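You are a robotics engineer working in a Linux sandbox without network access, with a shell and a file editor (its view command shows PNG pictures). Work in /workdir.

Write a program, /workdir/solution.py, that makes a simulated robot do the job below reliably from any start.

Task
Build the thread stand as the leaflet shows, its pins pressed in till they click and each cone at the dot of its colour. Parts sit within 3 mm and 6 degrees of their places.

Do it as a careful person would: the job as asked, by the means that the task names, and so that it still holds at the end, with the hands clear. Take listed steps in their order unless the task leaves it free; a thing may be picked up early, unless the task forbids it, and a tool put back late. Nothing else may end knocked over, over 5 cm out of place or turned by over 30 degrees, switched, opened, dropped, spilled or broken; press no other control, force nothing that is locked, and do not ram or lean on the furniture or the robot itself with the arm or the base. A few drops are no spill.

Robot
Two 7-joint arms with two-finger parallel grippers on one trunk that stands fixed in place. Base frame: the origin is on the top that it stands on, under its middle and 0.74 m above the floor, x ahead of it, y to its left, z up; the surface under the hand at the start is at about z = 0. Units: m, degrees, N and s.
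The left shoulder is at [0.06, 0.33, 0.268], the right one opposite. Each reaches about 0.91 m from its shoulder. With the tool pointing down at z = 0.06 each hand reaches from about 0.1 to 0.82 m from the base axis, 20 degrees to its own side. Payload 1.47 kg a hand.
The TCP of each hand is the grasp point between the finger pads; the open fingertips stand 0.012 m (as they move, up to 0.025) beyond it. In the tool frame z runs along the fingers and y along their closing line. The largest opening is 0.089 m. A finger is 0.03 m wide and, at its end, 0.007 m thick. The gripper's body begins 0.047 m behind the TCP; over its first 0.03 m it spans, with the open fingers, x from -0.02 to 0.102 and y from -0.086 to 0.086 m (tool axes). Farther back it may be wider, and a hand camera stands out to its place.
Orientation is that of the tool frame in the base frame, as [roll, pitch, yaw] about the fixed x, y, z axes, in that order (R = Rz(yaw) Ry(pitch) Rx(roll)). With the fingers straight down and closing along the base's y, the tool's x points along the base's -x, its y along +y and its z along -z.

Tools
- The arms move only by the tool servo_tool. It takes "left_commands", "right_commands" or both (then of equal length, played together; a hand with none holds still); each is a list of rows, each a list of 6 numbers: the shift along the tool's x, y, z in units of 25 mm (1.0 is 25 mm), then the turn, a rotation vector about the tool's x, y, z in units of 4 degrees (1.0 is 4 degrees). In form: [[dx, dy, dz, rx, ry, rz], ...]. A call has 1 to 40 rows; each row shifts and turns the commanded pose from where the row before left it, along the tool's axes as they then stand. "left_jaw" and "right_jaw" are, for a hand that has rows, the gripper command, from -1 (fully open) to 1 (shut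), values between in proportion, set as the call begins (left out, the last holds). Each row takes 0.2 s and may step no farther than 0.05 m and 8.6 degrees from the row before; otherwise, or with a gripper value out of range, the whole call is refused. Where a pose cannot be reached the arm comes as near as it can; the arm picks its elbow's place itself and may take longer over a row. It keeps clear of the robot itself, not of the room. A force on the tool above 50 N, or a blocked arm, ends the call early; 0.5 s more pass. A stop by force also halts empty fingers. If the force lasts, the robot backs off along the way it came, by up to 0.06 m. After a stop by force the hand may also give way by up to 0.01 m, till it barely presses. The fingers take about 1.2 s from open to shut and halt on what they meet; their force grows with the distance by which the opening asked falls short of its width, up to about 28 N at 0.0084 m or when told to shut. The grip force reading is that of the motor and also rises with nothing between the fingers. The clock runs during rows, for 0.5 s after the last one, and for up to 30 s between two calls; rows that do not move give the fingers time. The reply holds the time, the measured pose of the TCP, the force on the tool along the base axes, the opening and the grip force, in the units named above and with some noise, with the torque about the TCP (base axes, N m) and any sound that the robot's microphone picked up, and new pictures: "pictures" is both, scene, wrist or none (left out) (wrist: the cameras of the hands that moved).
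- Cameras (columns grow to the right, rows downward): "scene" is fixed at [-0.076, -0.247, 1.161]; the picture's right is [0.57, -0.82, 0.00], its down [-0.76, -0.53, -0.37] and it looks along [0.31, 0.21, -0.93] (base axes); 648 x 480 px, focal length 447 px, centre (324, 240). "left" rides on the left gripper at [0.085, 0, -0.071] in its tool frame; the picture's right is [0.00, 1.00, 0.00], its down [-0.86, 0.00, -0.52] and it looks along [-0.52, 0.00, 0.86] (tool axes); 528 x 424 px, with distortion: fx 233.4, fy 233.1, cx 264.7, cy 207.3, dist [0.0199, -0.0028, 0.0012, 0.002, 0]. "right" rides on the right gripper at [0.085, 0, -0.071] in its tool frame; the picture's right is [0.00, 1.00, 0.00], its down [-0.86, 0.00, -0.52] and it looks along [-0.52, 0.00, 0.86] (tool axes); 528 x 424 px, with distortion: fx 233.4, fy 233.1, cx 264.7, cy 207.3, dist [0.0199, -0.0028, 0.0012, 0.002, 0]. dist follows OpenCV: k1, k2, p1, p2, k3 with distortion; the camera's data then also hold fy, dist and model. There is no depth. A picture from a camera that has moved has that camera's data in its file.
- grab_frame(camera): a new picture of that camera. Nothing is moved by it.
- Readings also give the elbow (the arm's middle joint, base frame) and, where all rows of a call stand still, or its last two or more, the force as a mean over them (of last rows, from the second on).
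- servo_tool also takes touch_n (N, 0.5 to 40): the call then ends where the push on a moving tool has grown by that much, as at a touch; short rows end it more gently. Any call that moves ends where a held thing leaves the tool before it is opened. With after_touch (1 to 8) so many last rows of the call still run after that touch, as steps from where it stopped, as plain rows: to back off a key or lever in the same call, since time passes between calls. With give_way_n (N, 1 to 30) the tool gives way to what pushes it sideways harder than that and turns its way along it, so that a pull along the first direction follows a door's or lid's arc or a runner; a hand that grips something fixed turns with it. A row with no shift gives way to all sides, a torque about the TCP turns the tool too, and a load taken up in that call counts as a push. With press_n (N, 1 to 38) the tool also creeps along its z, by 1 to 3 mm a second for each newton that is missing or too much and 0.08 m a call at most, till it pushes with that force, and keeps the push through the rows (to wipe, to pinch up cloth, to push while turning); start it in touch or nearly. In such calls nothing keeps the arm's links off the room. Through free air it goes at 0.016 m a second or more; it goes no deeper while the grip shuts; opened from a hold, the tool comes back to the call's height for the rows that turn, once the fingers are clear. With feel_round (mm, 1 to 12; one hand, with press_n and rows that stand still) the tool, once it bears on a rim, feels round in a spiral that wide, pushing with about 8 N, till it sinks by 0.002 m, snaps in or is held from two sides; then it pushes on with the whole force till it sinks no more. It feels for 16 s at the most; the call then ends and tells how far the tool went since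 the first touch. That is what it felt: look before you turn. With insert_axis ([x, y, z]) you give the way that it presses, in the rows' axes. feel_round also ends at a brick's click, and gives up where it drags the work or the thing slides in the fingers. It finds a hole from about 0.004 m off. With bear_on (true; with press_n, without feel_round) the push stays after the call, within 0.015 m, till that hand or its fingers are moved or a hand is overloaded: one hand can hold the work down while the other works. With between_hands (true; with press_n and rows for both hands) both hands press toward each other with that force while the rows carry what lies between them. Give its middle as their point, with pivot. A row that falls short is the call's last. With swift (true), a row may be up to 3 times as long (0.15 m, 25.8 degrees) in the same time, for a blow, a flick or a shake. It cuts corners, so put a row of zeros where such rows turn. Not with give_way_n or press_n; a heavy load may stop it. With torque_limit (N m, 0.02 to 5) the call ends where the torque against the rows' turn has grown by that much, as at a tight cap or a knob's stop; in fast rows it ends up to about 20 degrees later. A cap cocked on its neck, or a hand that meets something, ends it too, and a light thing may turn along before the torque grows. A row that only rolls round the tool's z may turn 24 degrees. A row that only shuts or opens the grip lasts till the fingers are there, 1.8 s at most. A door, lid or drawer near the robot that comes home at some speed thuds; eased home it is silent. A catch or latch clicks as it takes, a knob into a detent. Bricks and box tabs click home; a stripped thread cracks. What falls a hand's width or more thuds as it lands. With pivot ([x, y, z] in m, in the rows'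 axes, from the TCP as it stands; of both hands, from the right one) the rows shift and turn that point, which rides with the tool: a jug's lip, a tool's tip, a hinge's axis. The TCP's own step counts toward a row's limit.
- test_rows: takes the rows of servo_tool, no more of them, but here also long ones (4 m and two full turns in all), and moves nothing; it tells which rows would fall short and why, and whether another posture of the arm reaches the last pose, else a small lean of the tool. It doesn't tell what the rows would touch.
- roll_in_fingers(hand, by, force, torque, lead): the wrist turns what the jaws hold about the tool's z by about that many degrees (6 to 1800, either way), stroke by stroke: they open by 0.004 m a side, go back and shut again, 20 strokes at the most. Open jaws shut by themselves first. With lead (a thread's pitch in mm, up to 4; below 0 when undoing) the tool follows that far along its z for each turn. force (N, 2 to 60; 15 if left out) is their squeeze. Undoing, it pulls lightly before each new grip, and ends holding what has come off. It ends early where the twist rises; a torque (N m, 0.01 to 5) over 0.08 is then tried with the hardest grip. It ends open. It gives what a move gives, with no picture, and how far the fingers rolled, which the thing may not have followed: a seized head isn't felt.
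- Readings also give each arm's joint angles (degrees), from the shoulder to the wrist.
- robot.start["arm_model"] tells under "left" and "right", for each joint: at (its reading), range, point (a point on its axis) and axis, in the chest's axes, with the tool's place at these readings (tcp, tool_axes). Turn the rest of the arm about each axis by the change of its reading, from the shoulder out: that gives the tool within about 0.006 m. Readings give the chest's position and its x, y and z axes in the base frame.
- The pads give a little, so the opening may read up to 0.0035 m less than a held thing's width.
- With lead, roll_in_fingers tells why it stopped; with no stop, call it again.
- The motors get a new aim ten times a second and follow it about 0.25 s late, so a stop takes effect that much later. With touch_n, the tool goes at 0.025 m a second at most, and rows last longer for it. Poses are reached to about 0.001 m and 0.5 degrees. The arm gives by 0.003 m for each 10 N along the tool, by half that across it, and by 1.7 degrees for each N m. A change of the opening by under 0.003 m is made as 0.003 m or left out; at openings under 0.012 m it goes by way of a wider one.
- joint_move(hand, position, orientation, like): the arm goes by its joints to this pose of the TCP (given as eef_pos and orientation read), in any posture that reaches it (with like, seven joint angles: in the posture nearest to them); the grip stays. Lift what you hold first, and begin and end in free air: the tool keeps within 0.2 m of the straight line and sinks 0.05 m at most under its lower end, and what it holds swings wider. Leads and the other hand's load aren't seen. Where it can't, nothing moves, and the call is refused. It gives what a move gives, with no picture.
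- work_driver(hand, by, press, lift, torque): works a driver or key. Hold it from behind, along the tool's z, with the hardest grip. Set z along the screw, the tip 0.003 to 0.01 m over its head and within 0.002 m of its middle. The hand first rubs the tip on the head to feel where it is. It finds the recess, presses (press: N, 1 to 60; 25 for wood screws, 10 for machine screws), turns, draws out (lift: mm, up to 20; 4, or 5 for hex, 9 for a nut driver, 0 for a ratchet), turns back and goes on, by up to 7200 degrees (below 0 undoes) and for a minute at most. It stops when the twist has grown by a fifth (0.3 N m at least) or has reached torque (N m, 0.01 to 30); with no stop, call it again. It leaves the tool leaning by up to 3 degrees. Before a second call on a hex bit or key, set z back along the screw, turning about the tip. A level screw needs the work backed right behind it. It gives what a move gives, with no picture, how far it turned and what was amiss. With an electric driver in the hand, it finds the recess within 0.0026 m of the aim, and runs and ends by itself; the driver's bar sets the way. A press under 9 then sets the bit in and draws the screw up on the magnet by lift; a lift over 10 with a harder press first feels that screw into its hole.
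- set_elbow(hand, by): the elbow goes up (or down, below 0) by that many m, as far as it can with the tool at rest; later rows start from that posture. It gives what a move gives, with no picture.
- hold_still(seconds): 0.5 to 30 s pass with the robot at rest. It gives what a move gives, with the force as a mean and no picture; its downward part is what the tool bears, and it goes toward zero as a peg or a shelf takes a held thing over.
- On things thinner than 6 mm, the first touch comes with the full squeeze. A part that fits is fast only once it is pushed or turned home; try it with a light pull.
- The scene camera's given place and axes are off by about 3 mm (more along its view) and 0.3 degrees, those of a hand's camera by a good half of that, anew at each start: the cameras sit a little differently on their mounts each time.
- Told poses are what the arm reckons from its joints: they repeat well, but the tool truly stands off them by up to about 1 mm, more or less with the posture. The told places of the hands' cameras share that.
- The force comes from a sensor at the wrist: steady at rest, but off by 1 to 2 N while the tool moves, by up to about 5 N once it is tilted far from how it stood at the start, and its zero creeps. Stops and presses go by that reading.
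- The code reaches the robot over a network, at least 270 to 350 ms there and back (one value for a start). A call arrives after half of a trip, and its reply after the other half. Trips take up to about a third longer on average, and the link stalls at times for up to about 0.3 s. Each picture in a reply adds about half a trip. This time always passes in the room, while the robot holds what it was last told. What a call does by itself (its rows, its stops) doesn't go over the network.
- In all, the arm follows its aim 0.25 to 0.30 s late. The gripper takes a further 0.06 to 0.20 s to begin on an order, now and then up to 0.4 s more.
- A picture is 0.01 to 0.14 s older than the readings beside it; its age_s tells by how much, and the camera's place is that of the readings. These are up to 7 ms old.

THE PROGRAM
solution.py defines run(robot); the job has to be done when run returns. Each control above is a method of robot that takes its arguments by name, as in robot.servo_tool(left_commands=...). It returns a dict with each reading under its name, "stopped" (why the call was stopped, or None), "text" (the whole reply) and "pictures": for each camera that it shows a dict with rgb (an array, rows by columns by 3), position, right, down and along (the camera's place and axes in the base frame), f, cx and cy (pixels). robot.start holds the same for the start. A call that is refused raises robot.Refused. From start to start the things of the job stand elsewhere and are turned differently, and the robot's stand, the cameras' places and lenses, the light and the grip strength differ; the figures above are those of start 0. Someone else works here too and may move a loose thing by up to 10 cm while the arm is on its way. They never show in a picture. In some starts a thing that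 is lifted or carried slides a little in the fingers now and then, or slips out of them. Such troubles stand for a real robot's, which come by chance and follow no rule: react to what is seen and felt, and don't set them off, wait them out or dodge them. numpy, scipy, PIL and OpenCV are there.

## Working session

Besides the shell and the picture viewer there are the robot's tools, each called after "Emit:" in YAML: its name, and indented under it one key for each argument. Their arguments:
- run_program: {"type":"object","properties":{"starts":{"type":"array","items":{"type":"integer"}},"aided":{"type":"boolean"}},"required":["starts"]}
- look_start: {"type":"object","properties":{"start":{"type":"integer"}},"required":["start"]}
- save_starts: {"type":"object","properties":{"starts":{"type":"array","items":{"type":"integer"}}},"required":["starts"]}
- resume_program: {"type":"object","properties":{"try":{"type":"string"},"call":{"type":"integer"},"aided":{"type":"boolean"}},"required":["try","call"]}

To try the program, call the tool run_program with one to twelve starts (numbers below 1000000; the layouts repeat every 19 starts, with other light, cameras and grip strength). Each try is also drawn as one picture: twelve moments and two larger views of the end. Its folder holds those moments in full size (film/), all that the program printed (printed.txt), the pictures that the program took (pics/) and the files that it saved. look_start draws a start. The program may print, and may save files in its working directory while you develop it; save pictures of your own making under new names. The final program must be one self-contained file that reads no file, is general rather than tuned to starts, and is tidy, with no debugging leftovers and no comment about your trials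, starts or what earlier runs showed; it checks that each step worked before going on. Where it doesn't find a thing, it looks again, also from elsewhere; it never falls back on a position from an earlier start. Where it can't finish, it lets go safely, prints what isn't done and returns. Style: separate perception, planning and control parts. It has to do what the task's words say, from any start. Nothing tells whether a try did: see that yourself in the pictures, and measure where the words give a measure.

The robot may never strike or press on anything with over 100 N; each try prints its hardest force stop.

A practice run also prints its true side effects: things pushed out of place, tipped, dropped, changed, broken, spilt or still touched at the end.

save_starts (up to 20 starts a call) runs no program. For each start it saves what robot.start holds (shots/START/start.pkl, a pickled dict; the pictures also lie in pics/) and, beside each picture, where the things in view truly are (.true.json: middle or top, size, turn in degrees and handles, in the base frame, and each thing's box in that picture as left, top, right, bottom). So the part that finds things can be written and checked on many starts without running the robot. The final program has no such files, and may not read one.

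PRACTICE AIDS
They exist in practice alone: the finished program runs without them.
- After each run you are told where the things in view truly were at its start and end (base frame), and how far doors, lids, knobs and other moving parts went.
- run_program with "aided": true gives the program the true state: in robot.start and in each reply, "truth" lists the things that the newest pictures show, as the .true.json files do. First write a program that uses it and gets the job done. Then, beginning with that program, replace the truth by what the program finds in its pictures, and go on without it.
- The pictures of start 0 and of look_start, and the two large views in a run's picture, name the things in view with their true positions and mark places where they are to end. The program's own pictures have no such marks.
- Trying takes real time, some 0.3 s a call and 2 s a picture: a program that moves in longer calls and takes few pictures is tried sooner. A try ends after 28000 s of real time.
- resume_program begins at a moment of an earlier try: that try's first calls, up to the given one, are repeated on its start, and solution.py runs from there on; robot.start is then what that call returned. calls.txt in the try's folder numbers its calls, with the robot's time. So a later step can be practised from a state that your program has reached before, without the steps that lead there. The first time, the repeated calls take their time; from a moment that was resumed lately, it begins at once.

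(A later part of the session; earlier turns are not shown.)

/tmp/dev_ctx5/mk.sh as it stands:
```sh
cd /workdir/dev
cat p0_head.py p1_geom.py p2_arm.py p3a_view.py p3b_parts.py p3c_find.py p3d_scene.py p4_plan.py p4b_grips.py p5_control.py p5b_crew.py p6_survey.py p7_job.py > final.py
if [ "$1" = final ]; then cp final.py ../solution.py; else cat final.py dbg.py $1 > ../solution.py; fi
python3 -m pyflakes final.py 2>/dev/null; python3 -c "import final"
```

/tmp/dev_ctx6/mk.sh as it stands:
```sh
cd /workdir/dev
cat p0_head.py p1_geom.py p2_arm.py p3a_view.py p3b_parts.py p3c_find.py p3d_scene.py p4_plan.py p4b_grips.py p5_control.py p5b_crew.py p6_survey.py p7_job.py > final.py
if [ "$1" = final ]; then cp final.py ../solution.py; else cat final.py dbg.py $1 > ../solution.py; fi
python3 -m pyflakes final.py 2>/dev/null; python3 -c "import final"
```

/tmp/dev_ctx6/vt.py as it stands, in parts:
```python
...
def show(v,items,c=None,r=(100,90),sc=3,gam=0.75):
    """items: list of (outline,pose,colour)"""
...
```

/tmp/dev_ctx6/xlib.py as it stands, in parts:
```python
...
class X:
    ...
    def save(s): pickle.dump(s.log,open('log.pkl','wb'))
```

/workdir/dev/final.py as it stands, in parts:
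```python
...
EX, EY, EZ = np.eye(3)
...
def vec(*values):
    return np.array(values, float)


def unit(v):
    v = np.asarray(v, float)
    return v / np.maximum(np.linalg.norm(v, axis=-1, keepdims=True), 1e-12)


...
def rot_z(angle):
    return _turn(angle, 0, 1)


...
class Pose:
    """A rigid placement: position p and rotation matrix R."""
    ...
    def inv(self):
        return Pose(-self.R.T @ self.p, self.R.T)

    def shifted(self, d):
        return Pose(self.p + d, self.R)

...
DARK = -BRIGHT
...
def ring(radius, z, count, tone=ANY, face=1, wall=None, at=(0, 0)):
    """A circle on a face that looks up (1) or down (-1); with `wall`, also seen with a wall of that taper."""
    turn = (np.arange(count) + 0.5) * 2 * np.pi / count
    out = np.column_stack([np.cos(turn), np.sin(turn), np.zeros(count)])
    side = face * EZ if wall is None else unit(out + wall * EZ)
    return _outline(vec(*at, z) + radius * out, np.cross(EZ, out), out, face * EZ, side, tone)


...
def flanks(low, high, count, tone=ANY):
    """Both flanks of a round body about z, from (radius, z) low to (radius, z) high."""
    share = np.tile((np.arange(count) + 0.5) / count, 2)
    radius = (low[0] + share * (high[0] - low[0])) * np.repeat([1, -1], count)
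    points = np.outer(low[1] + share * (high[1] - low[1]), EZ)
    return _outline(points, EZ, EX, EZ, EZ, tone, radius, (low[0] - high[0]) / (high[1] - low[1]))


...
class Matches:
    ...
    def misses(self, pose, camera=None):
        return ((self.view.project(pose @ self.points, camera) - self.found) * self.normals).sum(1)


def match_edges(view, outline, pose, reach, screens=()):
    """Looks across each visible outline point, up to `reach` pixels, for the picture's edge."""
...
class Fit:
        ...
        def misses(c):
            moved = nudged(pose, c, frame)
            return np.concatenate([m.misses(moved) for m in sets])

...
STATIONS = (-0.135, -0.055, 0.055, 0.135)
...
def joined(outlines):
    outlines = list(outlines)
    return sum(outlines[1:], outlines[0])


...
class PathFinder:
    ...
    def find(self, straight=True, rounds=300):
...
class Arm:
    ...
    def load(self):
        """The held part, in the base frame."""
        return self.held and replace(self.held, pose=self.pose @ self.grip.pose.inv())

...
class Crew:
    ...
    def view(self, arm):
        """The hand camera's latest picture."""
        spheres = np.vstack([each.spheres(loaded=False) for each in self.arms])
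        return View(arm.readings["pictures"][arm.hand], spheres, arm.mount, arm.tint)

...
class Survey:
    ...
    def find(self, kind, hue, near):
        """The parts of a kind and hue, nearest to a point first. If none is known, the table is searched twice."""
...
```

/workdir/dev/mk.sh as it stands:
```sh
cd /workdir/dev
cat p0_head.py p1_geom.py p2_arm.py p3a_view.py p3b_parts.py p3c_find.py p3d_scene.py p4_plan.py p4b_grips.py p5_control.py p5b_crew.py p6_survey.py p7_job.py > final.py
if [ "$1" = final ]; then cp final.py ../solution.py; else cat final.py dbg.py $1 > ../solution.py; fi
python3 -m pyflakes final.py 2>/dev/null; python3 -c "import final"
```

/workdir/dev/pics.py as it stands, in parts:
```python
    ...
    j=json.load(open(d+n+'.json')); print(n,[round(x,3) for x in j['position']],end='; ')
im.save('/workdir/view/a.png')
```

Emit:
run_program:
  starts: [189,184]
  aided: true

```text
start 189: the program ran to its end; ended at 377 s after 193 calls; force stops 0; side effects: none; picture: runs/030_start189/film.png
truly, at the start (base frame, m): thread stand base middle [0.26, -0.12, 0.024], turned -90.0 degrees; felt pad middle [0.195, 0.27, 0.013], turned -90.0 degrees; cone holder middle [0.37, 0.315, 0.029], turned -90.0 degrees; blue overlocking cone middle [0.215, -0.453, 0.064], turned 165.0 degrees; felt pad middle [0.195, 0.16, 0.013], turned -90.0 degrees; cone holder middle [0.37, 0.248, 0.029], turned -90.0 degrees; green overlocking cone middle [0.321, -0.488, 0.064], turned -124.0 degrees; felt pad middle [0.283, 0.27, 0.013], turned -90.0 degrees; cone holder middle [0.397, 0.416, 0.02], turned 154.0 degrees; red overlocking cone middle [0.215, -0.365, 0.064], turned -90.0 degrees; felt pad middle [0.283, 0.16, 0.013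], turned -90.0 degrees; cone holder middle [0.37, 0.114, 0.029], turned -90.0 degrees; yellow overlocking cone middle [0.286, -0.334, 0.064], turned -1.0 degrees; guide mast middle [0.44, -0.435, 0.109], turned -90.0 degrees; thread guide middle [0.315, -0.556, 0.023], turned 0.0 degrees; spool pin middle [0.45, 0.315, 0.057], turned -90.0 degrees
truly, at the end (base frame, m): thread stand base middle [0.26, -0.12, 0.024], turned -90.0 degrees; felt pad middle [0.195, 0.27, 0.013], turned -90.0 degrees; cone holder middle [0.37, 0.315, 0.029], turned -90.0 degrees; blue overlocking cone middle [0.215, -0.453, 0.064], turned 165.0 degrees; felt pad middle [0.195, 0.16, 0.013], turned -90.0 degrees; cone holder middle [0.37, 0.248, 0.029], turned -90.0 degrees; green overlocking cone middle [0.267, -0.068, 0.08], turned -74.0 degrees; felt pad middle [0.283, 0.27, 0.013], turned -90.0 degrees; cone holder middle [0.397, 0.416, 0.02], turned 154.0 degrees; red overlocking cone middle [0.215, -0.365, 0.064], turned -90.0 degrees; felt pad middle [0.266, -0.065, 0.021], turned -101.0 degrees; cone holder middle [0.266, -0.066, 0.049], turned -110.0 degrees; yellow overlocking cone middle [0.286, -0.334, 0.064], turned -1.0 degrees; guide mast middle [0.44, -0.435, 0.109], turned -90.0 degrees; thread guide middle [0.315, -0.556, 0.023], turned 0.0 degrees; spool pin middle [0.45, 0.315, 0.057], turned -90.0 degrees
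 cpu 16

start 184: the program ran to its end; ended at 404 s after 198 calls; force stops 0; side effects: none; picture: runs/030_start184/film.png
truly, at the start (base frame, m): thread stand base middle [0.31, -0.17, 0.024], turned -90.0 degrees; felt pad middle [0.245, 0.22, 0.013], turned -90.0 degrees; cone holder middle [0.421, 0.351, 0.02], turned -51.0 degrees; blue overlocking cone middle [0.099, -0.497, 0.055], turned -132.0 degrees; felt pad middle [0.245, 0.11, 0.013], turned -90.0 degrees; cone holder middle [0.42, 0.198, 0.029], turned -90.0 degrees; green overlocking cone middle [0.325, -0.52, 0.064], turned 3.0 degrees; felt pad middle [0.333, 0.22, 0.013], turned -90.0 degrees; cone holder middle [0.42, 0.131, 0.029], turned -90.0 degrees; red overlocking cone middle [0.227, -0.401, 0.064], turned -68.0 degrees; felt pad middle [0.333, 0.11, 0.013], turned -90.0 degrees; cone holder middle [0.42, 0.064, 0.029], turned -90.0 degrees; yellow overlocking cone middle [0.349, -0.416, 0.064], turned -148.0 degrees; guide mast middle [0.49, -0.485, 0.109], turned -90.0 degrees; thread guide middle [0.365, -0.606, 0.023], turned 0.0 degrees; spool pin middle [0.5, 0.265, 0.057], turned -90.0 degrees
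truly, at the end (base frame, m): thread stand base middle [0.31, -0.17, 0.024], turned -90.0 degrees; felt pad middle [0.245, 0.22, 0.013], turned -90.0 degrees; cone holder middle [0.421, 0.351, 0.02], turned -51.0 degrees; blue overlocking cone middle [0.099, -0.497, 0.055], turned -132.0 degrees; felt pad middle [0.245, 0.11, 0.013], turned -90.0 degrees; cone holder middle [0.42, 0.198, 0.029], turned -90.0 degrees; green overlocking cone middle [0.316, -0.118, 0.08], turned 78.0 degrees; felt pad middle [0.333, 0.22, 0.013], turned -90.0 degrees; cone holder middle [0.42, 0.131, 0.029], turned -90.0 degrees; red overlocking cone middle [0.227, -0.401, 0.064], turned -68.0 degrees; felt pad middle [0.317, -0.115, 0.021], turned -139.0 degrees; cone holder middle [0.316, -0.116, 0.049], turned -102.0 degrees; yellow overlocking cone middle [0.349, -0.416, 0.064], turned -148.0 degrees; guide mast middle [0.49, -0.485, 0.109], turned -90.0 degrees; thread guide middle [0.365, -0.606, 0.023], turned 0.0 degrees; spool pin middle [0.5, 0.265, 0.057], turned -90.0 degrees
 cpu 24
```

```bash
cd /workdir; sh dev/mk.sh final; grep -h PLAY runs/030_*/trace.txt | cut -c1-260
```

```text
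   PLAY 0 0.8 [-0.8, 0.2, -0.3] [('d base', [0.31, -0.17, 0.024], 0, -90.0), ('g cone', [0.319, -0.116, 0.08], 0, 73.0), ('lt pad', [0.315, -0.116, 0.021], 0, -141.0), ('holder', [0.317, -0.115, 0.049], 1, -107.0)]
   PLAY 180 1.1 [2.1, -0.7, 0.0] [('d base', [0.31, -0.17, 0.024], 0, -90.0), ('g cone', [0.313, -0.115, 0.08], 0, 73.0), ('lt pad', [0.315, -0.116, 0.021], 0, -141.0), ('holder', [0.315, -0.115, 0.049], 1, -107.0)]
   PLAY 90 0.4 [-0.2, -0.7, -0.8] [('d base', [0.31, -0.17, 0.024], 0, -90.0), ('g cone', [0.316, -0.112, 0.08], 0, 75.0), ('lt pad', [0.315, -0.115, 0.021], 0, -141.0), ('holder', [0.316, -0.114, 0.049], 1, -105.0)]
   PLAY 270 0.2 [-0.3, 0.5, -0.6] [('d base', [0.31, -0.17, 0.024], 0, -90.0), ('g cone', [0.317, -0.118, 0.08], 0, 76.0), ('lt pad', [0.315, -0.116, 0.021], 0, -141.0), ('holder', [0.316, -0.116, 0.049], 1, -104.0)]
   PLAY 45 1.2 [-1.1, -0.8, 0.4] [('d base', [0.31, -0.17, 0.024], 0, -90.0), ('g cone', [0.319, -0.113, 0.08], 0, 77.0), ('lt pad', [0.315, -0.116, 0.021], 0, -140.0), ('holder', [0.317, -0.114, 0.049], 1, -103.0)]
   PLAY 225 0.8 [2.3, 1.3, 0.6] [('d base', [0.31, -0.17, 0.024], 0, -90.0), ('g cone', [0.314, -0.117, 0.08], 0, 78.0), ('lt pad', [0.315, -0.115, 0.021], 0, -140.0), ('holder', [0.315, -0.116, 0.049], 1, -102.0)]
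   PLAY 135 1.2 [1.6, -2.4, 2.2] [('d base', [0.31, -0.17, 0.024], 0, -90.0), ('g cone', [0.314, -0.113, 0.08], 0, 78.0), ('lt pad', [0.315, -0.114, 0.021], 0, -140.0), ('holder', [0.315, -0.114, 0.049], 1, -102.0)]
   PLAY 315 1.5 [-1.5, 1.6, 1.9] [('d base', [0.31, -0.17, 0.024], 0, -90.0), ('g cone', [0.318, -0.117, 0.08], 0, 79.0), ('lt pad', [0.317, -0.115, 0.021], 0, -139.0), ('holder', [0.317, -0.116, 0.049], 0, -101.0)]
   PLAY 20 1.7 [-2.6, -1.3, 1.4] [('d base', [0.31, -0.17, 0.024], 0, -90.0), ('g cone', [0.319, -0.114, 0.08], 0, 78.0), ('lt pad', [0.317, -0.114, 0.021], 0, -140.0), ('holder', [0.317, -0.115, 0.049], 1, -102.0)]
   PLAY 200 2.2 [1.9, 0.3, 0.6] [('d base', [0.31, -0.17, 0.024], 0, -90.0), ('g cone', [0.313, -0.116, 0.08], 0, 78.0), ('lt pad', [0.316, -0.115, 0.021], 0, -140.0), ('holder', [0.315, -0.115, 0.049], 1, -102.0)]
   PLAY 110 1.1 [2.7, -3.5, 0.6] [('d base', [0.31, -0.17, 0.024], 0, -90.0), ('g cone', [0.314, -0.112, 0.08], 0, 78.0), ('lt pad', [0.317, -0.114, 0.021], 0, -140.0), ('holder', [0.315, -0.114, 0.049], 1, -102.0)]
   PLAY 290 1.6 [-0.4, 1.4, 0.4] [('d base', [0.31, -0.17, 0.024], 0, -90.0), ('g cone', [0.316, -0.118, 0.08], 0, 78.0), ('lt pad', [0.317, -0.115, 0.021], 0, -139.0), ('holder', [0.316, -0.116, 0.049], 1, -102.0)]
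   PLAY 0 0.2 [-1.2, 0.1, -1.5] [('d base', [0.26, -0.12, 0.024], 0, -90.0), ('g cone', [0.269, -0.066, 0.08], 0, -74.0), ('lt pad', [0.266, -0.064, 0.021], 0, -101.0), ('holder', [0.267, -0.065, 0.049], 1, -111.0)]
   PLAY 180 0.1 [0.8, -0.3, -0.9] [('d base', [0.26, -0.12, 0.024], 0, -90.0), ('g cone', [0.263, -0.066, 0.08], 0, -74.0), ('lt pad', [0.266, -0.064, 0.021], 0, -101.0), ('holder', [0.265, -0.065, 0.049], 1, -110.0)]
   PLAY 90 0.7 [-1.0, -1.6, -1.2] [('d base', [0.26, -0.12, 0.024], 0, -90.0), ('g cone', [0.266, -0.062, 0.08], 0, -74.0), ('lt pad', [0.266, -0.064, 0.021], 0, -101.0), ('holder', [0.266, -0.064, 0.049], 1, -110.0)]
   PLAY 270 1.5 [-0.6, 2.5, -1.4] [('d base', [0.26, -0.12, 0.024], 0, -90.0), ('g cone', [0.266, -0.068, 0.08], 0, -75.0), ('lt pad', [0.266, -0.064, 0.021], 0, -101.0), ('holder', [0.266, -0.066, 0.049], 1, -111.0)]
   PLAY 45 0.0 [-1.5, -2.6, -1.7] [('d base', [0.26, -0.12, 0.024], 0, -90.0), ('g cone', [0.267, -0.062, 0.08], 0, -74.0), ('lt pad', [0.266, -0.064, 0.021], 0, -101.0), ('holder', [0.267, -0.064, 0.049], 2, -110.0)]
   PLAY 225 0.3 [0.9, 1.1, -1.0] [('d base', [0.26, -0.12, 0.024], 0, -90.0), ('g cone', [0.263, -0.067, 0.08], 0, -74.0), ('lt pad', [0.266, -0.064, 0.021], 0, -101.0), ('holder', [0.265, -0.066, 0.049], 1, -110.0)]
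   PLAY 135 0.0 [0.5, -0.6, -1.3] [('d base', [0.26, -0.12, 0.024], 0, -90.0), ('g cone', [0.264, -0.063, 0.08], 0, -74.0), ('lt pad', [0.266, -0.065, 0.021], 0, -101.0), ('holder', [0.265, -0.065, 0.049], 1, -110.0)]
   PLAY 315 0.5 [-1.4, 1.1, -1.1] [('d base', [0.26, -0.12, 0.024], 0, -90.0), ('g cone', [0.268, -0.068, 0.08], 0, -74.0), ('lt pad', [0.266, -0.065, 0.021], 0, -101.0), ('holder', [0.267, -0.066, 0.049], 1, -110.0)]
   PLAY 20 0.6 [-0.6, -0.4, -1.7] [('d base', [0.26, -0.12, 0.024], 0, -90.0), ('g cone', [0.269, -0.064, 0.08], 0, -74.0), ('lt pad', [0.266, -0.065, 0.021], 0, -101.0), ('holder', [0.267, -0.065, 0.049], 1, -110.0)]
   PLAY 200 0.2 [-0.1, 0.0, -0.5] [('d base', [0.26, -0.12, 0.024], 0, -90.0), ('g cone', [0.263, -0.066, 0.08], 0, -74.0), ('lt pad', [0.265, -0.065, 0.021], 0, -101.0), ('holder', [0.265, -0.066, 0.049], 1, -110.0)]
   PLAY 110 0.9 [-0.4, -1.3, -0.5] [('d base', [0.26, -0.12, 0.024], 0, -90.0), ('g cone', [0.265, -0.062, 0.08], 0, -74.0), ('lt pad', [0.266, -0.065, 0.021], 0, -101.0), ('holder', [0.265, -0.064, 0.049], 0, -110.0)]
   PLAY 290 1.2 [-1.5, 2.0, -0.6] [('d base', [0.26, -0.12, 0.024], 0, -90.0), ('g cone', [0.267, -0.068, 0.08], 0, -74.0), ('lt pad', [0.266, -0.065, 0.021], 0, -101.0), ('holder', [0.266, -0.066, 0.049], 1, -110.0)]
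```

```bash
cd /workdir/dev; sed -n 140,200p p3c_find.py; grep -n "def fit_mount" -A32 p3*.py
```

```text
def refit_widely(views, thing, frame, play, starts, screens=(), outline=None):
    """Fits a thing that may have slid or tipped, from several `starts` (changes about `frame`).

    The first start is the likeliest; another has to fit clearly better."""
    fits = [fit_outline(views, outline or thing.kind.outline, nudged(thing.pose, start, frame), play, frame,
                        (4, 3, 2, 1.5), screens) for start in starts if not start[play == 0].any()]
    best = max(fits, key=lambda fit: weight_of(fit, 0.08 * (fit is fits[0])))
    return replace(thing, pose=best.pose, support=best.support, seen=best.seen)


def refit_held(views, thing, frame, screens=()):
    """Fits a held part, which can only slide and turn between the pads; `frame` has the tool's axes there.

    A pin that was found lying may be the other way round."""
    lengthwise, play = frame.R.T @ thing.pose.axis, vec(0.0012, 0.0008, 0.002, 0.01, 0.04, 0.01)
    lever = np.linalg.norm(thing.pose @ thing.kind.hull[:, :3] - frame.p, axis=1).max()
    turns = [0] + [side * turn for turn in np.arange(0, 0.27, min(0.0045 / lever, 0.12))[1:] for side in (-1, 1)]
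    starts = [vec(*(slide * lengthwise), 0, turn, 0) for slide in (0, -0.005, 0.005) for turn in turns]
    outline = PAD.outline.squeezed(thing.pose.R.T @ frame.R[:, 1], SQUEEZED_FELT) if thing.kind is PAD else None
    best = refit_widely(views, thing, frame, play, starts, screens, outline)
    if thing.kind is PIN and thing.rest == "lying":
        best = likeliest(best, [refit_widely(views, best.end_for_end(), frame, play, starts[:1])], 0.04)
    return best


def candidates(views, kind, rest, low, high, count, level=0.0):
    """Rough places where a thing of this kind may rest on a level, over a patch of the table."""
    top = TopView(views, low - kind.half_length, high + kind.half_length, kind.cell)
    level += BOARD_TOP / 2 if kind.height else 0.0
    poses = [Pose((0, 0, level), rot_z(turn)) @ kind.rests[rest] for turn in headings_for(kind, rest)]
    found = [Thing(kind, pose.raised(-level), rest) for pose in top.peaks(kind, poses, 2 * count)]
    return [thing for thing in found if (low < thing.middle[:2]).all() and (thing.middle[:2] < high).all()][:count]


def shine_of(image):
    """How well a pin along the rows fits at each cell (1 mm): a grey shine between two dark rims, that ends with it."""
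    image = cv2.blur(image, (7, 1))
    bright, warm, is_seen = image[..., 0], image[..., 1], image[..., 2] > 0.99
    rims = np.where(is_seen, bright, np.float32(99))
    shine = np.clip((bright - np.maximum(np.roll(rims, 4, 0), np.roll(rims, -4, 0))) / 0.1, 0, 1)
    shine *= is_seen & (warm < 0.17)
    ends = cv2.blur(shine, (21, 1))
    return cv2.blur(shine, (81, 1)) - RUN_ON * np.maximum(np.roll(ends, 63, 1), np.roll(ends, -63, 1))


def lying_pins(view, centre, radius):
    """Rough places of pins that lie around a point, with their shine as their support."""
    top = TopView([view], centre[:2] - radius - 0.06, centre[:2] + radius + 0.06, 0.001)
    image, seen = top.image_of(view, 0.009)
    image = np.dstack([(image - np.log(view.tint)) @ np.column_stack([BRIGHT, WARM]), seen]).astype(np.float32)
    middle = (np.array(image.shape[1::-1]) - 1) / 2
    for turn in range(0, 180, 3):
        matrix = cv2.getRotationMatrix2D(middle.tolist(), turn, 1)
        score = shine_of(cv2.warpAffine(image, matrix, image.shape[1::-1]))
        for row, column in np.argwhere((score == cv2.dilate(score, np.ones((7, 61)))) & (score > 0.25)):
            y, x = cv2.invertAffineTransform(matrix) @ vec(column, row, 1) * 0.001 + top.grid[0, 0, ::-1]
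            pose = Pose((x, y, 0.0045), rot_z(np.radians(90 - turn))) @ PIN.rests["lying"]
            yield Thing(PIN, pose, "lying", float(score[row, column]))


def lying_masts(view, centre, radius):
p3a_view.py:307:def fit_mount(views, outline, pose):
p3a_view.py-308-    """How a hand's camera sits off its told place, from several views of one resting part.
p3a_view.py-309-
p3a_view.py-310-    Returns the camera's offset and the part's fit."""
p3a_view.py-311-    play = vec(0.01, 0.01, 0.001, 0, 0, 0.03, 0.002, 0.002, 0.003, 0.003, 0.003, 0.003)
p3a_view.py-312-    change = np.zeros(12)
p3a_view.py-313-    for reach in (7, 5, 3, 2, 1.5):
p3a_view.py-314-        for view in views:
p3a_view.py-315-            view.pose = view.told @ nudged(Pose(), change[6:])
p3a_view.py-316-        sets = [m for m in (match_edges(view, outline, nudged(pose, change[:6]), reach) for view in views) if m]
p3a_view.py-317-        if not sets:
p3a_view.py-318-            return Pose(), Fit(pose)
p3a_view.py-319-        weights = np.concatenate([m.weights for m in sets])
p3a_view.py-320-
p3a_view.py-321-        def misses(c):
p3a_view.py-322-            moved, mount = nudged(pose, c[:6]), nudged(Pose(), c[6:])
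p3a_view.py-323-            return np.concatenate([m.misses(moved, m.view.told @ mount) for m in sets])
p3a_view.py-324-
p3a_view.py-325-        change = solve_robustly(misses, weights, change, play, 0.6 * reach)
p3a_view.py-326-    return nudged(Pose(), change[6:]), Fit(nudged(pose, change[:6]), len(weights), agreement(misses(change), weights))
p3a_view.py-327-
p3a_view.py-328-
```

```bash
cd /workdir; cat > /tmp/co2.py <<'E'
import pickle,glob
rows=[]
for f in sorted(glob.glob('/workdir/runs/0[12][0-9]*/log.pkl')):
    log=pickle.load(open(f,'rb'))
    try: T=[(e[2].get('truth') or []) if isinstance(e[2],dict) else [] for e in log]
    except Exception: continue
    T=[t.get('things',t) if isinstance(t,dict) else t for t in T]
    if not any(T) or not os.path.exists(f.replace('log.pkl','trace.txt')): continue
    base=None
    for tt in T:
        for t in tt:
            if t['name']=='thread stand base': base=t
    if base is None: continue
    B=Pose((*base['centre'][:2],0),rot_z(np.radians(base['yaw'])))@Pose((0,.006,0))
    found={}
    for tt in T[-350:]:
        for t in tt:
            p=B.inv()@np.array(t['centre'])
            k=np.argmin(np.abs(np.array(STATIONS)-p[0])); 
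            if abs(p[1])<.01 and abs(p[0]-STATIONS[k])<.01:
                found[t['name'].split()[-1],k]=((p-vec(STATIONS[k],0,0))*1e3,t['tilt'])
    if sum(n=='cone' for n,k in found)<4: continue
    ref=[(STATIONS[k],v[0]) for (n,k),v in found.items() if n in('pin','holder','pad')]
    x=np.array([r[0] for r in ref]); y=np.array([r[1][1] for r in ref]); a=np.clip((x@y)/(x@x),-8.7,8.7)
    text=open(f.replace('log.pkl','trace.txt')).read()
    for k in range(4):
        i=text.find(f'\ncone {k+1}: done'); j=text.rfind('refit_held cone d',0,i)
        if i<0 or j<0 or 'slipped' in text[j:i] or found['cone',k][1]>2: continue
        line=text[text.rfind('\n',0,j):text.find('\n',j)]
        m=re.search(r'#(\d+) refit_held cone d\[([^\]]*)\] r\[([^\]]*)\] foot\[([^\]]*)\] s([\d.]+)',line)
        if not m: continue
        n=int(m[1]); d,r,foot=[np.array(m[q].split(),float) for q in (2,3,4)]
        hand=[c for c in log[n+2][1] if c.endswith('_commands')][0].split('_')[0]
        R=Rotation.from_euler('xyz',log[n][2][hand+'_orientation'],degrees=True).as_matrix()
        v=found['cone',k][0]-vec(0,a*STATIONS[k],0); v[2]=0
        e=R.T@B.R@v; used=float(m[5])>=0.45
        rows.append((*e[:2],*(used*d[:2]),*(used*r[:2]),*(used*(R.T@foot)[:2]),'post_watcher' in text[text.rfind('close_on',0,j):j],np.degrees(np.arccos(-R[2,2])),int(f.split('/')[-2][:3])*1000+int(f.split('start')[1].split('/')[0])))
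R=np.array(rows); np.save('/tmp/R.npy',R); np.set_printoptions(precision=2)
print(len(R),'e mean',R[:,:2].mean(0),'sd',R[:,:2].std(0),'d mean',R[:,2:4].mean(0),'sd',R[:,2:4].std(0),'foot',R[:,6:8].mean(0),R[:,6:8].std(0), 'r',R[:,4:6].mean(0),R[:,4:6].std(0))
for w in (0,1):
  S=R[R[:,8]==w]; print('watcher',w,len(S),'mean',S[:,:2].mean(0),'sd',S[:,:2].std(0))
  for ax,rr in ((0,5),(1,4)):
    A=np.c_[np.ones(len(S)),S[:,2+ax],S[:,rr]]; c=np.linalg.lstsq(A,S[:,ax],rcond=None)[0]; print(' axis',ax,c,'resid',(S[:,ax]-A@c).std())
print(np.unique(R[:,9].round(-1),return_counts=True))
print(R[np.hypot(R[:,0],R[:,1])>2])
E
dev/py < /tmp/co2.py
```

```text
98 e mean [-0.61  0.05] sd [0.99 0.84] d mean [-0.06  0.09] sd [0.81 0.57] foot [ 0.36 -0.05] [1.24 0.76] r [0.1  0.29] [0.36 0.85]
watcher 0 76 mean [-0.75  0.07] sd [0.95 0.82]
 axis 0 [-0.6  -0.42 -0.43] resid 0.8733780255321906
 axis 1 [ 0.06 -0.37  0.55] resid 0.7634597230955797
watcher 1 22 mean [-0.1  -0.02] sd [0.97 0.92]
 axis 0 [-0.1  -0.28 -0.53] resid 0.8296951229056049
 axis 1 [-0.25 -0.03  1.06] resid 0.8649345851776011
(array([ 0., 10., 30., nan]), array([93,  1,  3,  1]))
[[   -2.69     1.52    -0.7      0.6      0.3      1.       0.72     0.1      1.       0.22 15038.  ]
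 [    1.97     0.39    -0.6     -0.1      0.6     -0.4     -1.2     -0.94     1.       0.2  15048.  ]
 [   -0.82    -2.11     2.1      0.3      0.2     -1.7     -0.24    -0.02     1.       9.38 15050.  ]
 [   -2.19     0.43    -0.2      0.1      0.5     -0.9     -1.49    -0.62     0.       0.1  20102.  ]
 [   -2.8     -0.39     0.3     -0.4      0.3      4.       6.05    -0.88     0.       0.1  20104.  ]
 [   -2.4     -0.44     0.3     -0.5      0.2      0.2      0.72    -0.78     0.       0.22 20110.  ]
 [   -2.42     0.99     0.9     -0.6      0.4      0.5      1.52    -1.1      0.       0.1  25154.  ]
 [   -2.54    -0.97     0.7      1.7     -0.2      0.5      1.49     2.01     0.       0.22 27163.  ]
 [   -1.77     0.95     3.1      1.      -0.1     -3.1     -0.82     1.24     0.      30.1  27164.  ]
 [   -2.3     -0.01    -0.1     -0.3     -0.       0.3      0.29    -0.29     0.       0.22 27165.  ]
 [    1.28     2.34    -0.8      0.3      0.4      0.3     -0.32    -0.32     0.       0.1  28167.  ]
 [   -1.9     -1.57     0.3      1.1      0.1     -0.1      0.14     1.02     0.       0.1  28167.  ]
 [   -2.1     -0.44     0.2      0.8      0.1      0.       0.2      0.68     0.       0.28 28171.  ]
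 [   -2.09     0.67    -0.3      0.7      0.1      0.2     -0.03     0.64     0.       0.22 28171.  ]
 [   -2.07    -1.18    -0.5      0.6     -0.2      1.1      1.08     0.96     0.       0.   28176.  ]]/tmp/_s.py:39: RuntimeWarning: invalid value encountered in arccos
  rows.append((*e[:2],*(used*d[:2]),*(used*r[:2]),*(used*(R.T@foot)[:2]),'post_watcher' in text[text.rfind('close_on',0,j):j],np.degrees(np.arccos(-R[2,2])),int(f.split('/')[-2][:3])*1000+int(f.split('start')[1].split('/')[0])))
```

```bash
cd /workdir/dev; sed -n 1,306p p3a_view.py
```

```text
# =====================================================================================
# Perception: pictures, outlines and their fit
# =====================================================================================


class View:
    """One picture with the camera that took it; `spheres` is the robot, which hides a part of it."""

    def __init__(self, picture, spheres, mount=None, tint=1.0):
        axes = np.column_stack([picture["right"], picture["down"], picture["along"]])
        u, _, vt = np.linalg.svd(axes)
        self.told = Pose(picture["position"], u @ vt)
        self.pose = self.told @ (mount or Pose())
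        self.tint = tint
        self.focal = vec(picture["f"], picture.get("fy", picture["f"]))
        self.centre = vec(picture["cx"], picture["cy"])
        self.dist = np.array(picture.get("dist", np.zeros(5)), float)
        self.rgb = cv2.GaussianBlur(np.asarray(picture["rgb"], np.float32), (0, 0), 0.6)
        self.height, self.width = self.rgb.shape[:2]
        self.hidden_beyond = self._depth_of(spheres)
        self.clear = cv2.erode(np.isinf(self.hidden_beyond).astype(np.uint8), np.ones((5, 5)), borderValue=0)

    def _depth_of(self, spheres):
        depths = (spheres[:, :3] - self.pose.p) @ self.pose.axis
        order = [k for k in np.argsort(-depths) if depths[k] > 1.5 * spheres[k, 3]]
        centres, radii = spheres[order, None, :3], spheres[order, 3]
        sight = unit(centres - self.pose.p)
        side = unit(np.cross(sight, self.pose.R[:, 1]))
        turn = np.linspace(0, 2 * np.pi, 12, endpoint=False)[:, None]
        rims = centres + (radii[:, None, None] + 0.002) * (np.cos(turn) * side + np.sin(turn) * np.cross(sight, side))
        image = np.full((self.height, self.width), np.inf, np.float32)
        for outline, depth in zip(self.project(rims), depths[order] - radii):
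            if outline.min() > -900:
                cv2.fillConvexPoly(image, outline.round().astype(np.int32), float(depth))
        return image

    def moved(self, motion):
        """The view as it bears on a thing that has since made this motion."""
        view = copy.copy(self)
        view.pose = motion @ self.pose
        return view

    def project(self, points, pose=None):
        pose = pose or self.pose
        local = (np.asarray(points) - pose.p) @ pose.R
        depth = np.maximum(local[..., 2], 1e-4)
        x, y = local[..., 0] / depth, local[..., 1] / depth
        k1, k2, p1, p2, k3 = self.dist
        r2 = np.minimum(x * x + y * y, 4.0)
        gain = 1 + r2 * (k1 + r2 * (k2 + r2 * k3))
        uv = np.stack([x * gain + 2 * p1 * x * y + p2 * (r2 + 2 * x * x),
                       y * gain + 2 * p2 * x * y + p1 * (r2 + 2 * y * y)], -1) * self.focal + self.centre
        return np.where((r2 < 4.0)[..., None], uv, -1000.0)

    def shows(self, points, uv=None, border=3):
        """Which points lie in the picture and are not hidden by the own hand."""
        uv = self.project(points) if uv is None else uv
        inside = ((uv > border) & (uv < vec(self.width, self.height) - 1 - border)).all(-1)
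        column = np.clip(uv[..., 0], 0, self.width - 1).astype(np.intp)
        row = np.clip(uv[..., 1], 0, self.height - 1).astype(np.intp)
        return inside & ((points - self.pose.p) @ self.pose.axis < self.hidden_beyond[row, column])

    def colours(self, uv):
        grid = np.asarray(uv, np.float32).reshape(-1, uv.shape[-2], 2)
        out = cv2.remap(self.rgb, grid[..., 0], grid[..., 1], cv2.INTER_CUBIC, borderMode=cv2.BORDER_REPLICATE)
        return out.reshape(uv.shape[:-1] + (3,))


ANY = vec(0, 0, 0)
BRIGHT = vec(1, 1, 1) / np.sqrt(3)
DARK = -BRIGHT
WARM = vec(1, 0, -1) / np.sqrt(2)


@dataclass
class Outline:
    """Sample points on the edges of a part, in the part's frame.

    A point with a `radius` lies on the axis of a round body and stands for one of its two flanks.
    Other points are seen when one of their two `faces` is; `tone` is how the inner side differs."""
    point: np.ndarray
    along: np.ndarray
    outward: np.ndarray
    faces: np.ndarray
    radius: np.ndarray
    taper: np.ndarray
    tone: np.ndarray

    def _columns(self):
        return [self.point, self.along, self.outward, self.faces, self.radius, self.taper, self.tone]

    def __add__(self, other):
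        return Outline(*[np.concatenate(pair) for pair in zip(self._columns(), other._columns())])

    def __getitem__(self, chosen):
        return Outline(*[column[chosen] for column in self._columns()])

    def __len__(self):
        return len(self.point)

    def moved(self, pose):
        turned = [column @ pose.R.T for column in (self.along, self.outward, self.faces)]
        return Outline(pose @ self.point, *turned, self.radius, self.taper, self.tone)

    def squeezed(self, axis, share):
        """The outline of a soft part that is pressed to a share of its width along an axis."""
        scale = np.eye(3) - (1 - share) * np.outer(axis, axis)
        return replace(self, point=self.point @ scale, along=unit(self.along @ scale))

    def seen_from(self, eye):
        """(points, tangents, outward directions, visibility) for eyes [..., 3] in the part's frame."""
        sight = np.asarray(eye)[..., None, :] - self.point
        towards = unit(sight)
        facing = np.maximum((towards * self.faces[:, 0]).sum(-1), (towards * self.faces[:, 1]).sum(-1)) > 0.08
        is_flank = self.radius != 0
        if not is_flank.any():
            return [np.broadcast_to(a, sight.shape) for a in (self.point, self.along, self.outward)] + [facing]
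        height = (sight * self.along).sum(-1)
        radial = sight - height[..., None] * self.along
        cosine = (np.abs(self.radius) - self.taper * height) / np.maximum(np.linalg.norm(radial, axis=-1), 1e-9)
        sine = np.sign(self.radius) * np.sqrt(np.maximum(1 - cosine ** 2, 0))
        radial = unit(radial)
        normal = cosine[..., None] * radial + sine[..., None] * np.cross(self.along, radial)
        return (self.point + np.abs(self.radius)[:, None] * normal, self.along - self.taper[:, None] * normal,
                np.where(is_flank[:, None], normal, self.outward), np.where(is_flank, np.abs(cosine) < 0.85, facing))


def _outline(point, along, outward, face_a, face_b, tone, radius=0.0, taper=0.0):
    point, along, outward, face_a, face_b, tone = np.broadcast_arrays(point, along, outward, face_a, face_b, tone)
    count = len(point)
    return Outline(point, along, outward, np.stack([face_a, face_b], 1), np.zeros(count) + radius,
                   np.zeros(count) + taper, tone)


def ring(radius, z, count, tone=ANY, face=1, wall=None, at=(0, 0)):
    """A circle on a face that looks up (1) or down (-1); with `wall`, also seen with a wall of that taper."""
    turn = (np.arange(count) + 0.5) * 2 * np.pi / count
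    out = np.column_stack([np.cos(turn), np.sin(turn), np.zeros(count)])
    side = face * EZ if wall is None else unit(out + wall * EZ)
    return _outline(vec(*at, z) + radius * out, np.cross(EZ, out), out, face * EZ, side, tone)


def disc_edge(radius, thickness, count, tone, is_hole=False):
    """Where a flat disc, or the hole through it, stands against what lies behind."""
    top, bottom = ring(radius, thickness, count, tone), ring(radius, 0, count, tone)
    wall = (-1 if is_hole else 1) * top.outward[:, None].repeat(2, 1)
    top.faces, bottom.faces = unit(0.1 * EZ - wall), wall
    return top + bottom


def flanks(low, high, count, tone=ANY):
    """Both flanks of a round body about z, from (radius, z) low to (radius, z) high."""
    share = np.tile((np.arange(count) + 0.5) / count, 2)
    radius = (low[0] + share * (high[0] - low[0])) * np.repeat([1, -1], count)
    points = np.outer(low[1] + share * (high[1] - low[1]), EZ)
    return _outline(points, EZ, EX, EZ, EZ, tone, radius, (low[0] - high[0]) / (high[1] - low[1]))


def crease(a, b, count, face_a, face_b, tone=ANY, outward=None):
    share = ((np.arange(count) + 0.5) / count)[:, None]
    a, b = vec(*a), vec(*b)
    outward = face_a + face_b if outward is None else outward
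    return _outline(a + share * (b - a), unit(b - a), outward, face_a, face_b, tone)


def box_edges(low, high, counts, tone=ANY):
    """The twelve edges of a box, with counts[k] points on those along axis k."""
    corners, parts = np.array([low, high], float), []
    for k in range(3):
        i, j = (k + 1) % 3, (k + 2) % 3
        for si, sj in itertools.product((0, 1), repeat=2):
            ends = corners.copy()
            ends[:, i], ends[:, j] = corners[si, i], corners[sj, j]
            if counts[k]:
                parts.append(crease(*ends, counts[k], (2 * si - 1) * np.eye(3)[i], (2 * sj - 1) * np.eye(3)[j], tone))
    return sum(parts[1:], parts[0])


def hidden_by(solids, eye, points, slack=0.002):
    """Which points have one of the solids between them and the eye."""
    hidden = np.zeros(len(points), bool)
    sight = eye - points
    length = np.linalg.norm(sight, axis=1)
    sight = sight / length[:, None]
    for solid in solids:
        gone = np.clip(((solid.pose.p - points) * sight).sum(1) - norm(solid.half), 0.004, length)
        active = np.flatnonzero(np.linalg.norm(np.cross(solid.pose.p - points, sight), axis=1) < norm(solid.half))
        for _ in range(14):
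            if not len(active):
                break
            distance = solid.distance(points[active] + gone[active, None] * sight[active])
            hidden[active[distance < slack]] = True
            gone[active] += distance
            active = active[(distance >= slack) & (gone[active] < length[active])]
    return hidden


def behind_spheres(spheres, eye, points):
    """Which points have one of the spheres between them and the eye."""
    sight, centres = (eye - points)[:, None], spheres[:, :3] - points[:, None]
    share = np.clip((centres * sight).sum(-1) / (sight ** 2).sum(-1), 0, 1)
    return (np.linalg.norm(centres - share[..., None] * sight, axis=-1) < spheres[:, 3]).any(1)


@dataclass
class Matches:
    """Outline points of a part and where their edges were found in one view."""
    view: View
    points: np.ndarray
    normals: np.ndarray
    found: np.ndarray
    weights: np.ndarray

    def misses(self, pose, camera=None):
        return ((self.view.project(pose @ self.points, camera) - self.found) * self.normals).sum(1)


def match_edges(view, outline, pose, reach, screens=()):
    """Looks across each visible outline point, up to `reach` pixels, for the picture's edge."""
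    eye = pose.inv() @ view.pose.p
    points, along, outward, visible = outline.seen_from(eye)
    world = pose @ points
    is_end_on = np.abs((unit(along) * unit(eye - points)).sum(1)) > 0.98
    visible = visible & view.shows(world) & ~is_end_on
    if screens and visible.any():
        visible[visible] = ~hidden_by(screens, view.pose.p, world[visible])
    if not visible.any():
        return None
    points, along, outward, tone = points[visible], along[visible], outward[visible], outline.tone[visible]
    uv = view.project(world[visible])
    tangent = unit(view.project(pose @ (points + 5e-4 * along)) - uv)
    normal = tangent[:, ::-1] * vec(1, -1)
    normal *= np.where(((view.project(pose @ (points + 5e-4 * outward)) - uv) * normal).sum(1) < 0, -1, 1)[:, None]
    steps = np.arange(-np.ceil(reach) - 1.5, np.ceil(reach) + 1.6, 0.5)
    line = uv[:, None] + steps[:, None] * normal[:, None]
    colour = np.mean([view.colours(line + shift * tangent[:, None]) for shift in (-1.0, 0.0, 1.0)], 0)
    fall = (colour[:, :-2] - colour[:, 2:]) / (colour.mean((1, 2))[:, None, None] + 25)
    steps = steps[1:-1]
    strength = np.where(tone.any(1)[:, None], (fall * tone[:, None]).sum(-1), np.linalg.norm(fall, axis=-1))
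    before, here, after = strength[:, :-2], strength[:, 1:-1], strength[:, 2:]
    rank = np.where((here >= before) & (here > after), here * np.exp(-(steps[1:-1] / reach) ** 2), 0)
    rows, best = np.arange(len(uv)), rank.argmax(1)
    a, b, c = before[rows, best], here[rows, best], after[rows, best]
    offset = steps[1:-1][best] + 0.25 * np.clip((a - c) / np.minimum(a - 2 * b + c, -1e-9), -1, 1)
    weights = np.where(rank[rows, best] > 0, np.clip((b - 0.012) / 0.05, 0, 1), 0)
    return Matches(view, points, normal, uv + offset[:, None] * normal, weights)


@dataclass
class Fit:
    """A fitted pose, how many outline points were in view, and the share of them that found its edge."""
    pose: Pose
    seen: int = 0
    support: float = 0.0


def nudged(pose, change, frame=None):
    """A pose shifted by change[:3] and turned by change[3:], about the origin and axes of `frame`."""
    frame = frame or Pose(pose.p)
    return frame @ Pose(change[:3], rot_of(change[3:])) @ frame.inv() @ pose


def solve_robustly(misses, weights, change, play, tolerance):
    """Gauss-Newton steps on misses(change) in pixels, with `play` as the prior spread of each term."""
    free = np.flatnonzero(play > 0)
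    for _ in range(3):
        miss = misses(change)
        slope = np.column_stack([(misses(change + 1e-5 * np.eye(len(change))[k]) - miss) / 1e-5 for k in free])
        trust = weights / (1 + (miss / tolerance) ** 2) ** 2 / 0.5 ** 2
        normal = slope.T @ (slope * trust[:, None]) + np.diag(play[free] ** -2.0)
        change = change.copy()
        change[free] -= np.linalg.solve(normal, slope.T @ (trust * miss) + change[free] / play[free] ** 2)
    return change


def agreement(misses, weights):
    return float(np.mean(weights * np.exp(-0.5 * (misses / 0.8) ** 2)))


def fit_outline(views, outline, pose, play, frame, reaches, screens=()):
    """Fits a part's pose to the views; `play` is its prior spread in shift and turn (see nudged)."""
    change = np.zeros(6)
    for reach in reaches:
        current = nudged(pose, change, frame)
        sets = [m for m in (match_edges(view, outline, current, reach, screens) for view in views) if m]
        if not sets:
            return Fit(pose)
        weights = np.concatenate([m.weights for m in sets])

        def misses(c):
            moved = nudged(pose, c, frame)
            return np.concatenate([m.misses(moved) for m in sets])

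        change = solve_robustly(misses, weights, change, play, 0.6 * reach)
    return Fit(nudged(pose, change, frame), len(weights), agreement(misses(change), weights))


def support_of(views, outline, pose, screens=()):
    """How many points of an outline the views show, and the share of them that lie on an edge."""
    sets = [m for m in (match_edges(view, outline, pose, 1.5, screens) for view in views) if m]
    if not sets:
        return Fit(pose)
    weights = np.concatenate([m.weights for m in sets])
    return Fit(pose, len(weights), agreement(np.concatenate([m.misses(pose) for m in sets]), weights))
```

```bash
cd /workdir; cat > /tmp/shape.py <<'E'
import glob
np.set_printoptions(precision=2)
cases=[]
for d in sorted(glob.glob('/workdir/runs/02[78]_*'))+sorted(glob.glob('/workdir/runs/023_*')):
    R=Run(d.split('/')[-1])
    L=R.text.splitlines()
    for a,b,c,e in zip(L,L[1:],L[2:],L[3:]):
        m=[re.search(r'#(\d+) (?:sight|take) cone/st \[([^\]]*)\] s([\d.]+)',l) for l in (a,b,e)]
        if all(m) and 'take' in e and len([x for x in cases if x[0]==d])<3:
            p=np.array(m[1][2].split(),float)/1e3
            cases.append((d,[R.view(int(x[1])) for x in m],p))
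pickle.dump(cases,open('/tmp/conecases.pkl','wb')); print(len(cases))
E
dev/py < /tmp/shape.py; cat > /tmp/shape2.py <<'E'
np.set_printoptions(precision=2)
cases=pickle.load(open('/tmp/conecases.pkl','rb'))
names='rTopO rTopI zTop rSh zSh rLow rHigh rFoot'.split()
P=np.array([.011,.0072,.11,.0188,.099,.0272,.019,.0255])
def comps(P): return [ring(P[0],P[2],16,wall=0),ring(P[1],P[2],14,DARK),ring(P[3],P[4],20,wall=.1),flanks((P[5],.014),(P[6],.097),12),ring(P[7],0,20,face=-1,wall=.1)]
def deriv(k,pts):
    rad=unit(pts*vec(1,1,0)); D=np.zeros((8,len(pts),3)); s=((pts[:,2]-.014)/.083)[:,None]
    if k==0: D[0]=rad; D[2]=EZ
    if k==1: D[1]=rad; D[2]=EZ
    if k==2: D[3]=rad; D[4]=EZ
    if k==3: D[5]=rad*(1-s); D[6]=rad*s
    if k==4: D[7]=rad
    return D
poses=[Pose((*p[:2],0.009 if p[2]>.06 else 0)) for _,_,p in cases]; z0=[p.p[2] for p in poses]
for it in range(5):
    N=np.diag(np.ones(8)/.002**2); g=np.zeros(8); sup=np.zeros((5,2)); zs=[]
    for i,(d,views,p) in enumerate(cases):
        J=[];r=[];w=[]
        for v in views:
            for k,o in enumerate(comps(P)):
                m=match_edges(v,o,poses[i],3 if it<2 else 2)
                if not m: continue
                miss=m.misses(poses[i]); f=lambda D:(replace(m,points=m.points+1e-5*D).misses(poses[i])-miss)/1e-5
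                J.append(np.column_stack([f(e) for e in np.eye(3)]+[f(D) for D in deriv(k,m.points)])); r.append(miss); w.append(m.weights/(1+(miss/1.0)**2)**2/.25)
                sup[k]+=(np.sum(m.weights*np.exp(-.5*(miss/.8)**2)),len(miss))
        J=np.vstack(J); r=np.concatenate(r); w=np.concatenate(w)
        H=J.T@(J*w[:,None]); b=J.T@(w*r); H[2,2]+=1/.0004**2; b[2]+=(poses[i].p[2]-z0[i])/.0004**2
        Hi=np.linalg.inv(H[:3,:3]); N+=H[3:,3:]-H[3:,:3]@Hi@H[:3,3:]; g+=b[3:]-H[3:,:3]@Hi@b[:3]
        poses[i]=poses[i].shifted(-Hi@b[:3]); zs.append(poses[i].p[2]-z0[i])
    if it: P=P-np.linalg.solve(N,g)
    print(dict(zip(names,(P*1e3).round(2))),'sup',sup[:,0]/sup[:,1],'z',np.mean(zs)*1e3,np.std(zs)*1e3)
out=[]
for (d,views,p),q in list(zip(cases,poses))[::9][:6]:
    for v in views[1:]:
        out.append(show(v,[(joined(comps(P)),q,(255,0,255))],c=q@vec(0,0,.07),r=(70,80),sc=2))
cv2.imwrite('/workdir/view/a.png',np.vstack([np.hstack(out[:6]),np.hstack(out[6:12])]))
E
dev/py < /tmp/shape2.py
```

```text
79
{'rTopO': np.float64(11.0), 'rTopI': np.float64(7.2), 'zTop': np.float64(110.0), 'rSh': np.float64(18.8), 'zSh': np.float64(99.0), 'rLow': np.float64(27.2), 'rHigh': np.float64(19.0), 'rFoot': np.float64(25.5)} sup [0.48 0.51 0.62 0.86 0.53] z 0.16282874551963789 0.1229171519957934
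{'rTopO': np.float64(10.78), 'rTopI': np.float64(7.16), 'zTop': np.float64(110.21), 'rSh': np.float64(18.87), 'zSh': np.float64(98.76), 'rLow': np.float64(27.58), 'rHigh': np.float64(18.98), 'rFoot': np.float64(25.72)} sup [0.51 0.58 0.64 0.88 0.53] z 0.27799672245131724 0.19819244418852627
{'rTopO': np.float64(10.62), 'rTopI': np.float64(7.16), 'zTop': np.float64(110.43), 'rSh': np.float64(18.91), 'zSh': np.float64(98.68), 'rLow': np.float64(27.65), 'rHigh': np.float64(18.99), 'rFoot': np.float64(25.92)} sup [0.66 0.73 0.69 0.94 0.58] z 0.2381856167327711 0.24800343936624494
{'rTopO': np.float64(10.53), 'rTopI': np.float64(7.17), 'zTop': np.float64(110.54), 'rSh': np.float64(18.92), 'zSh': np.float64(98.66), 'rLow': np.float64(27.67), 'rHigh': np.float64(18.99), 'rFoot': np.float64(26.03)} sup [0.78 0.86 0.7  0.94 0.59] z 0.16097417624512916 0.2979411940225657
{'rTopO': np.float64(10.49), 'rTopI': np.float64(7.18), 'zTop': np.float64(110.55), 'rSh': np.float64(18.92), 'zSh': np.float64(98.63), 'rLow': np.float64(27.67), 'rHigh': np.float64(18.98), 'rFoot': np.float64(26.1)} sup [0.83 0.9  0.71 0.94 0.6 ] z 0.09686263884417354 0.3389726768837486
```

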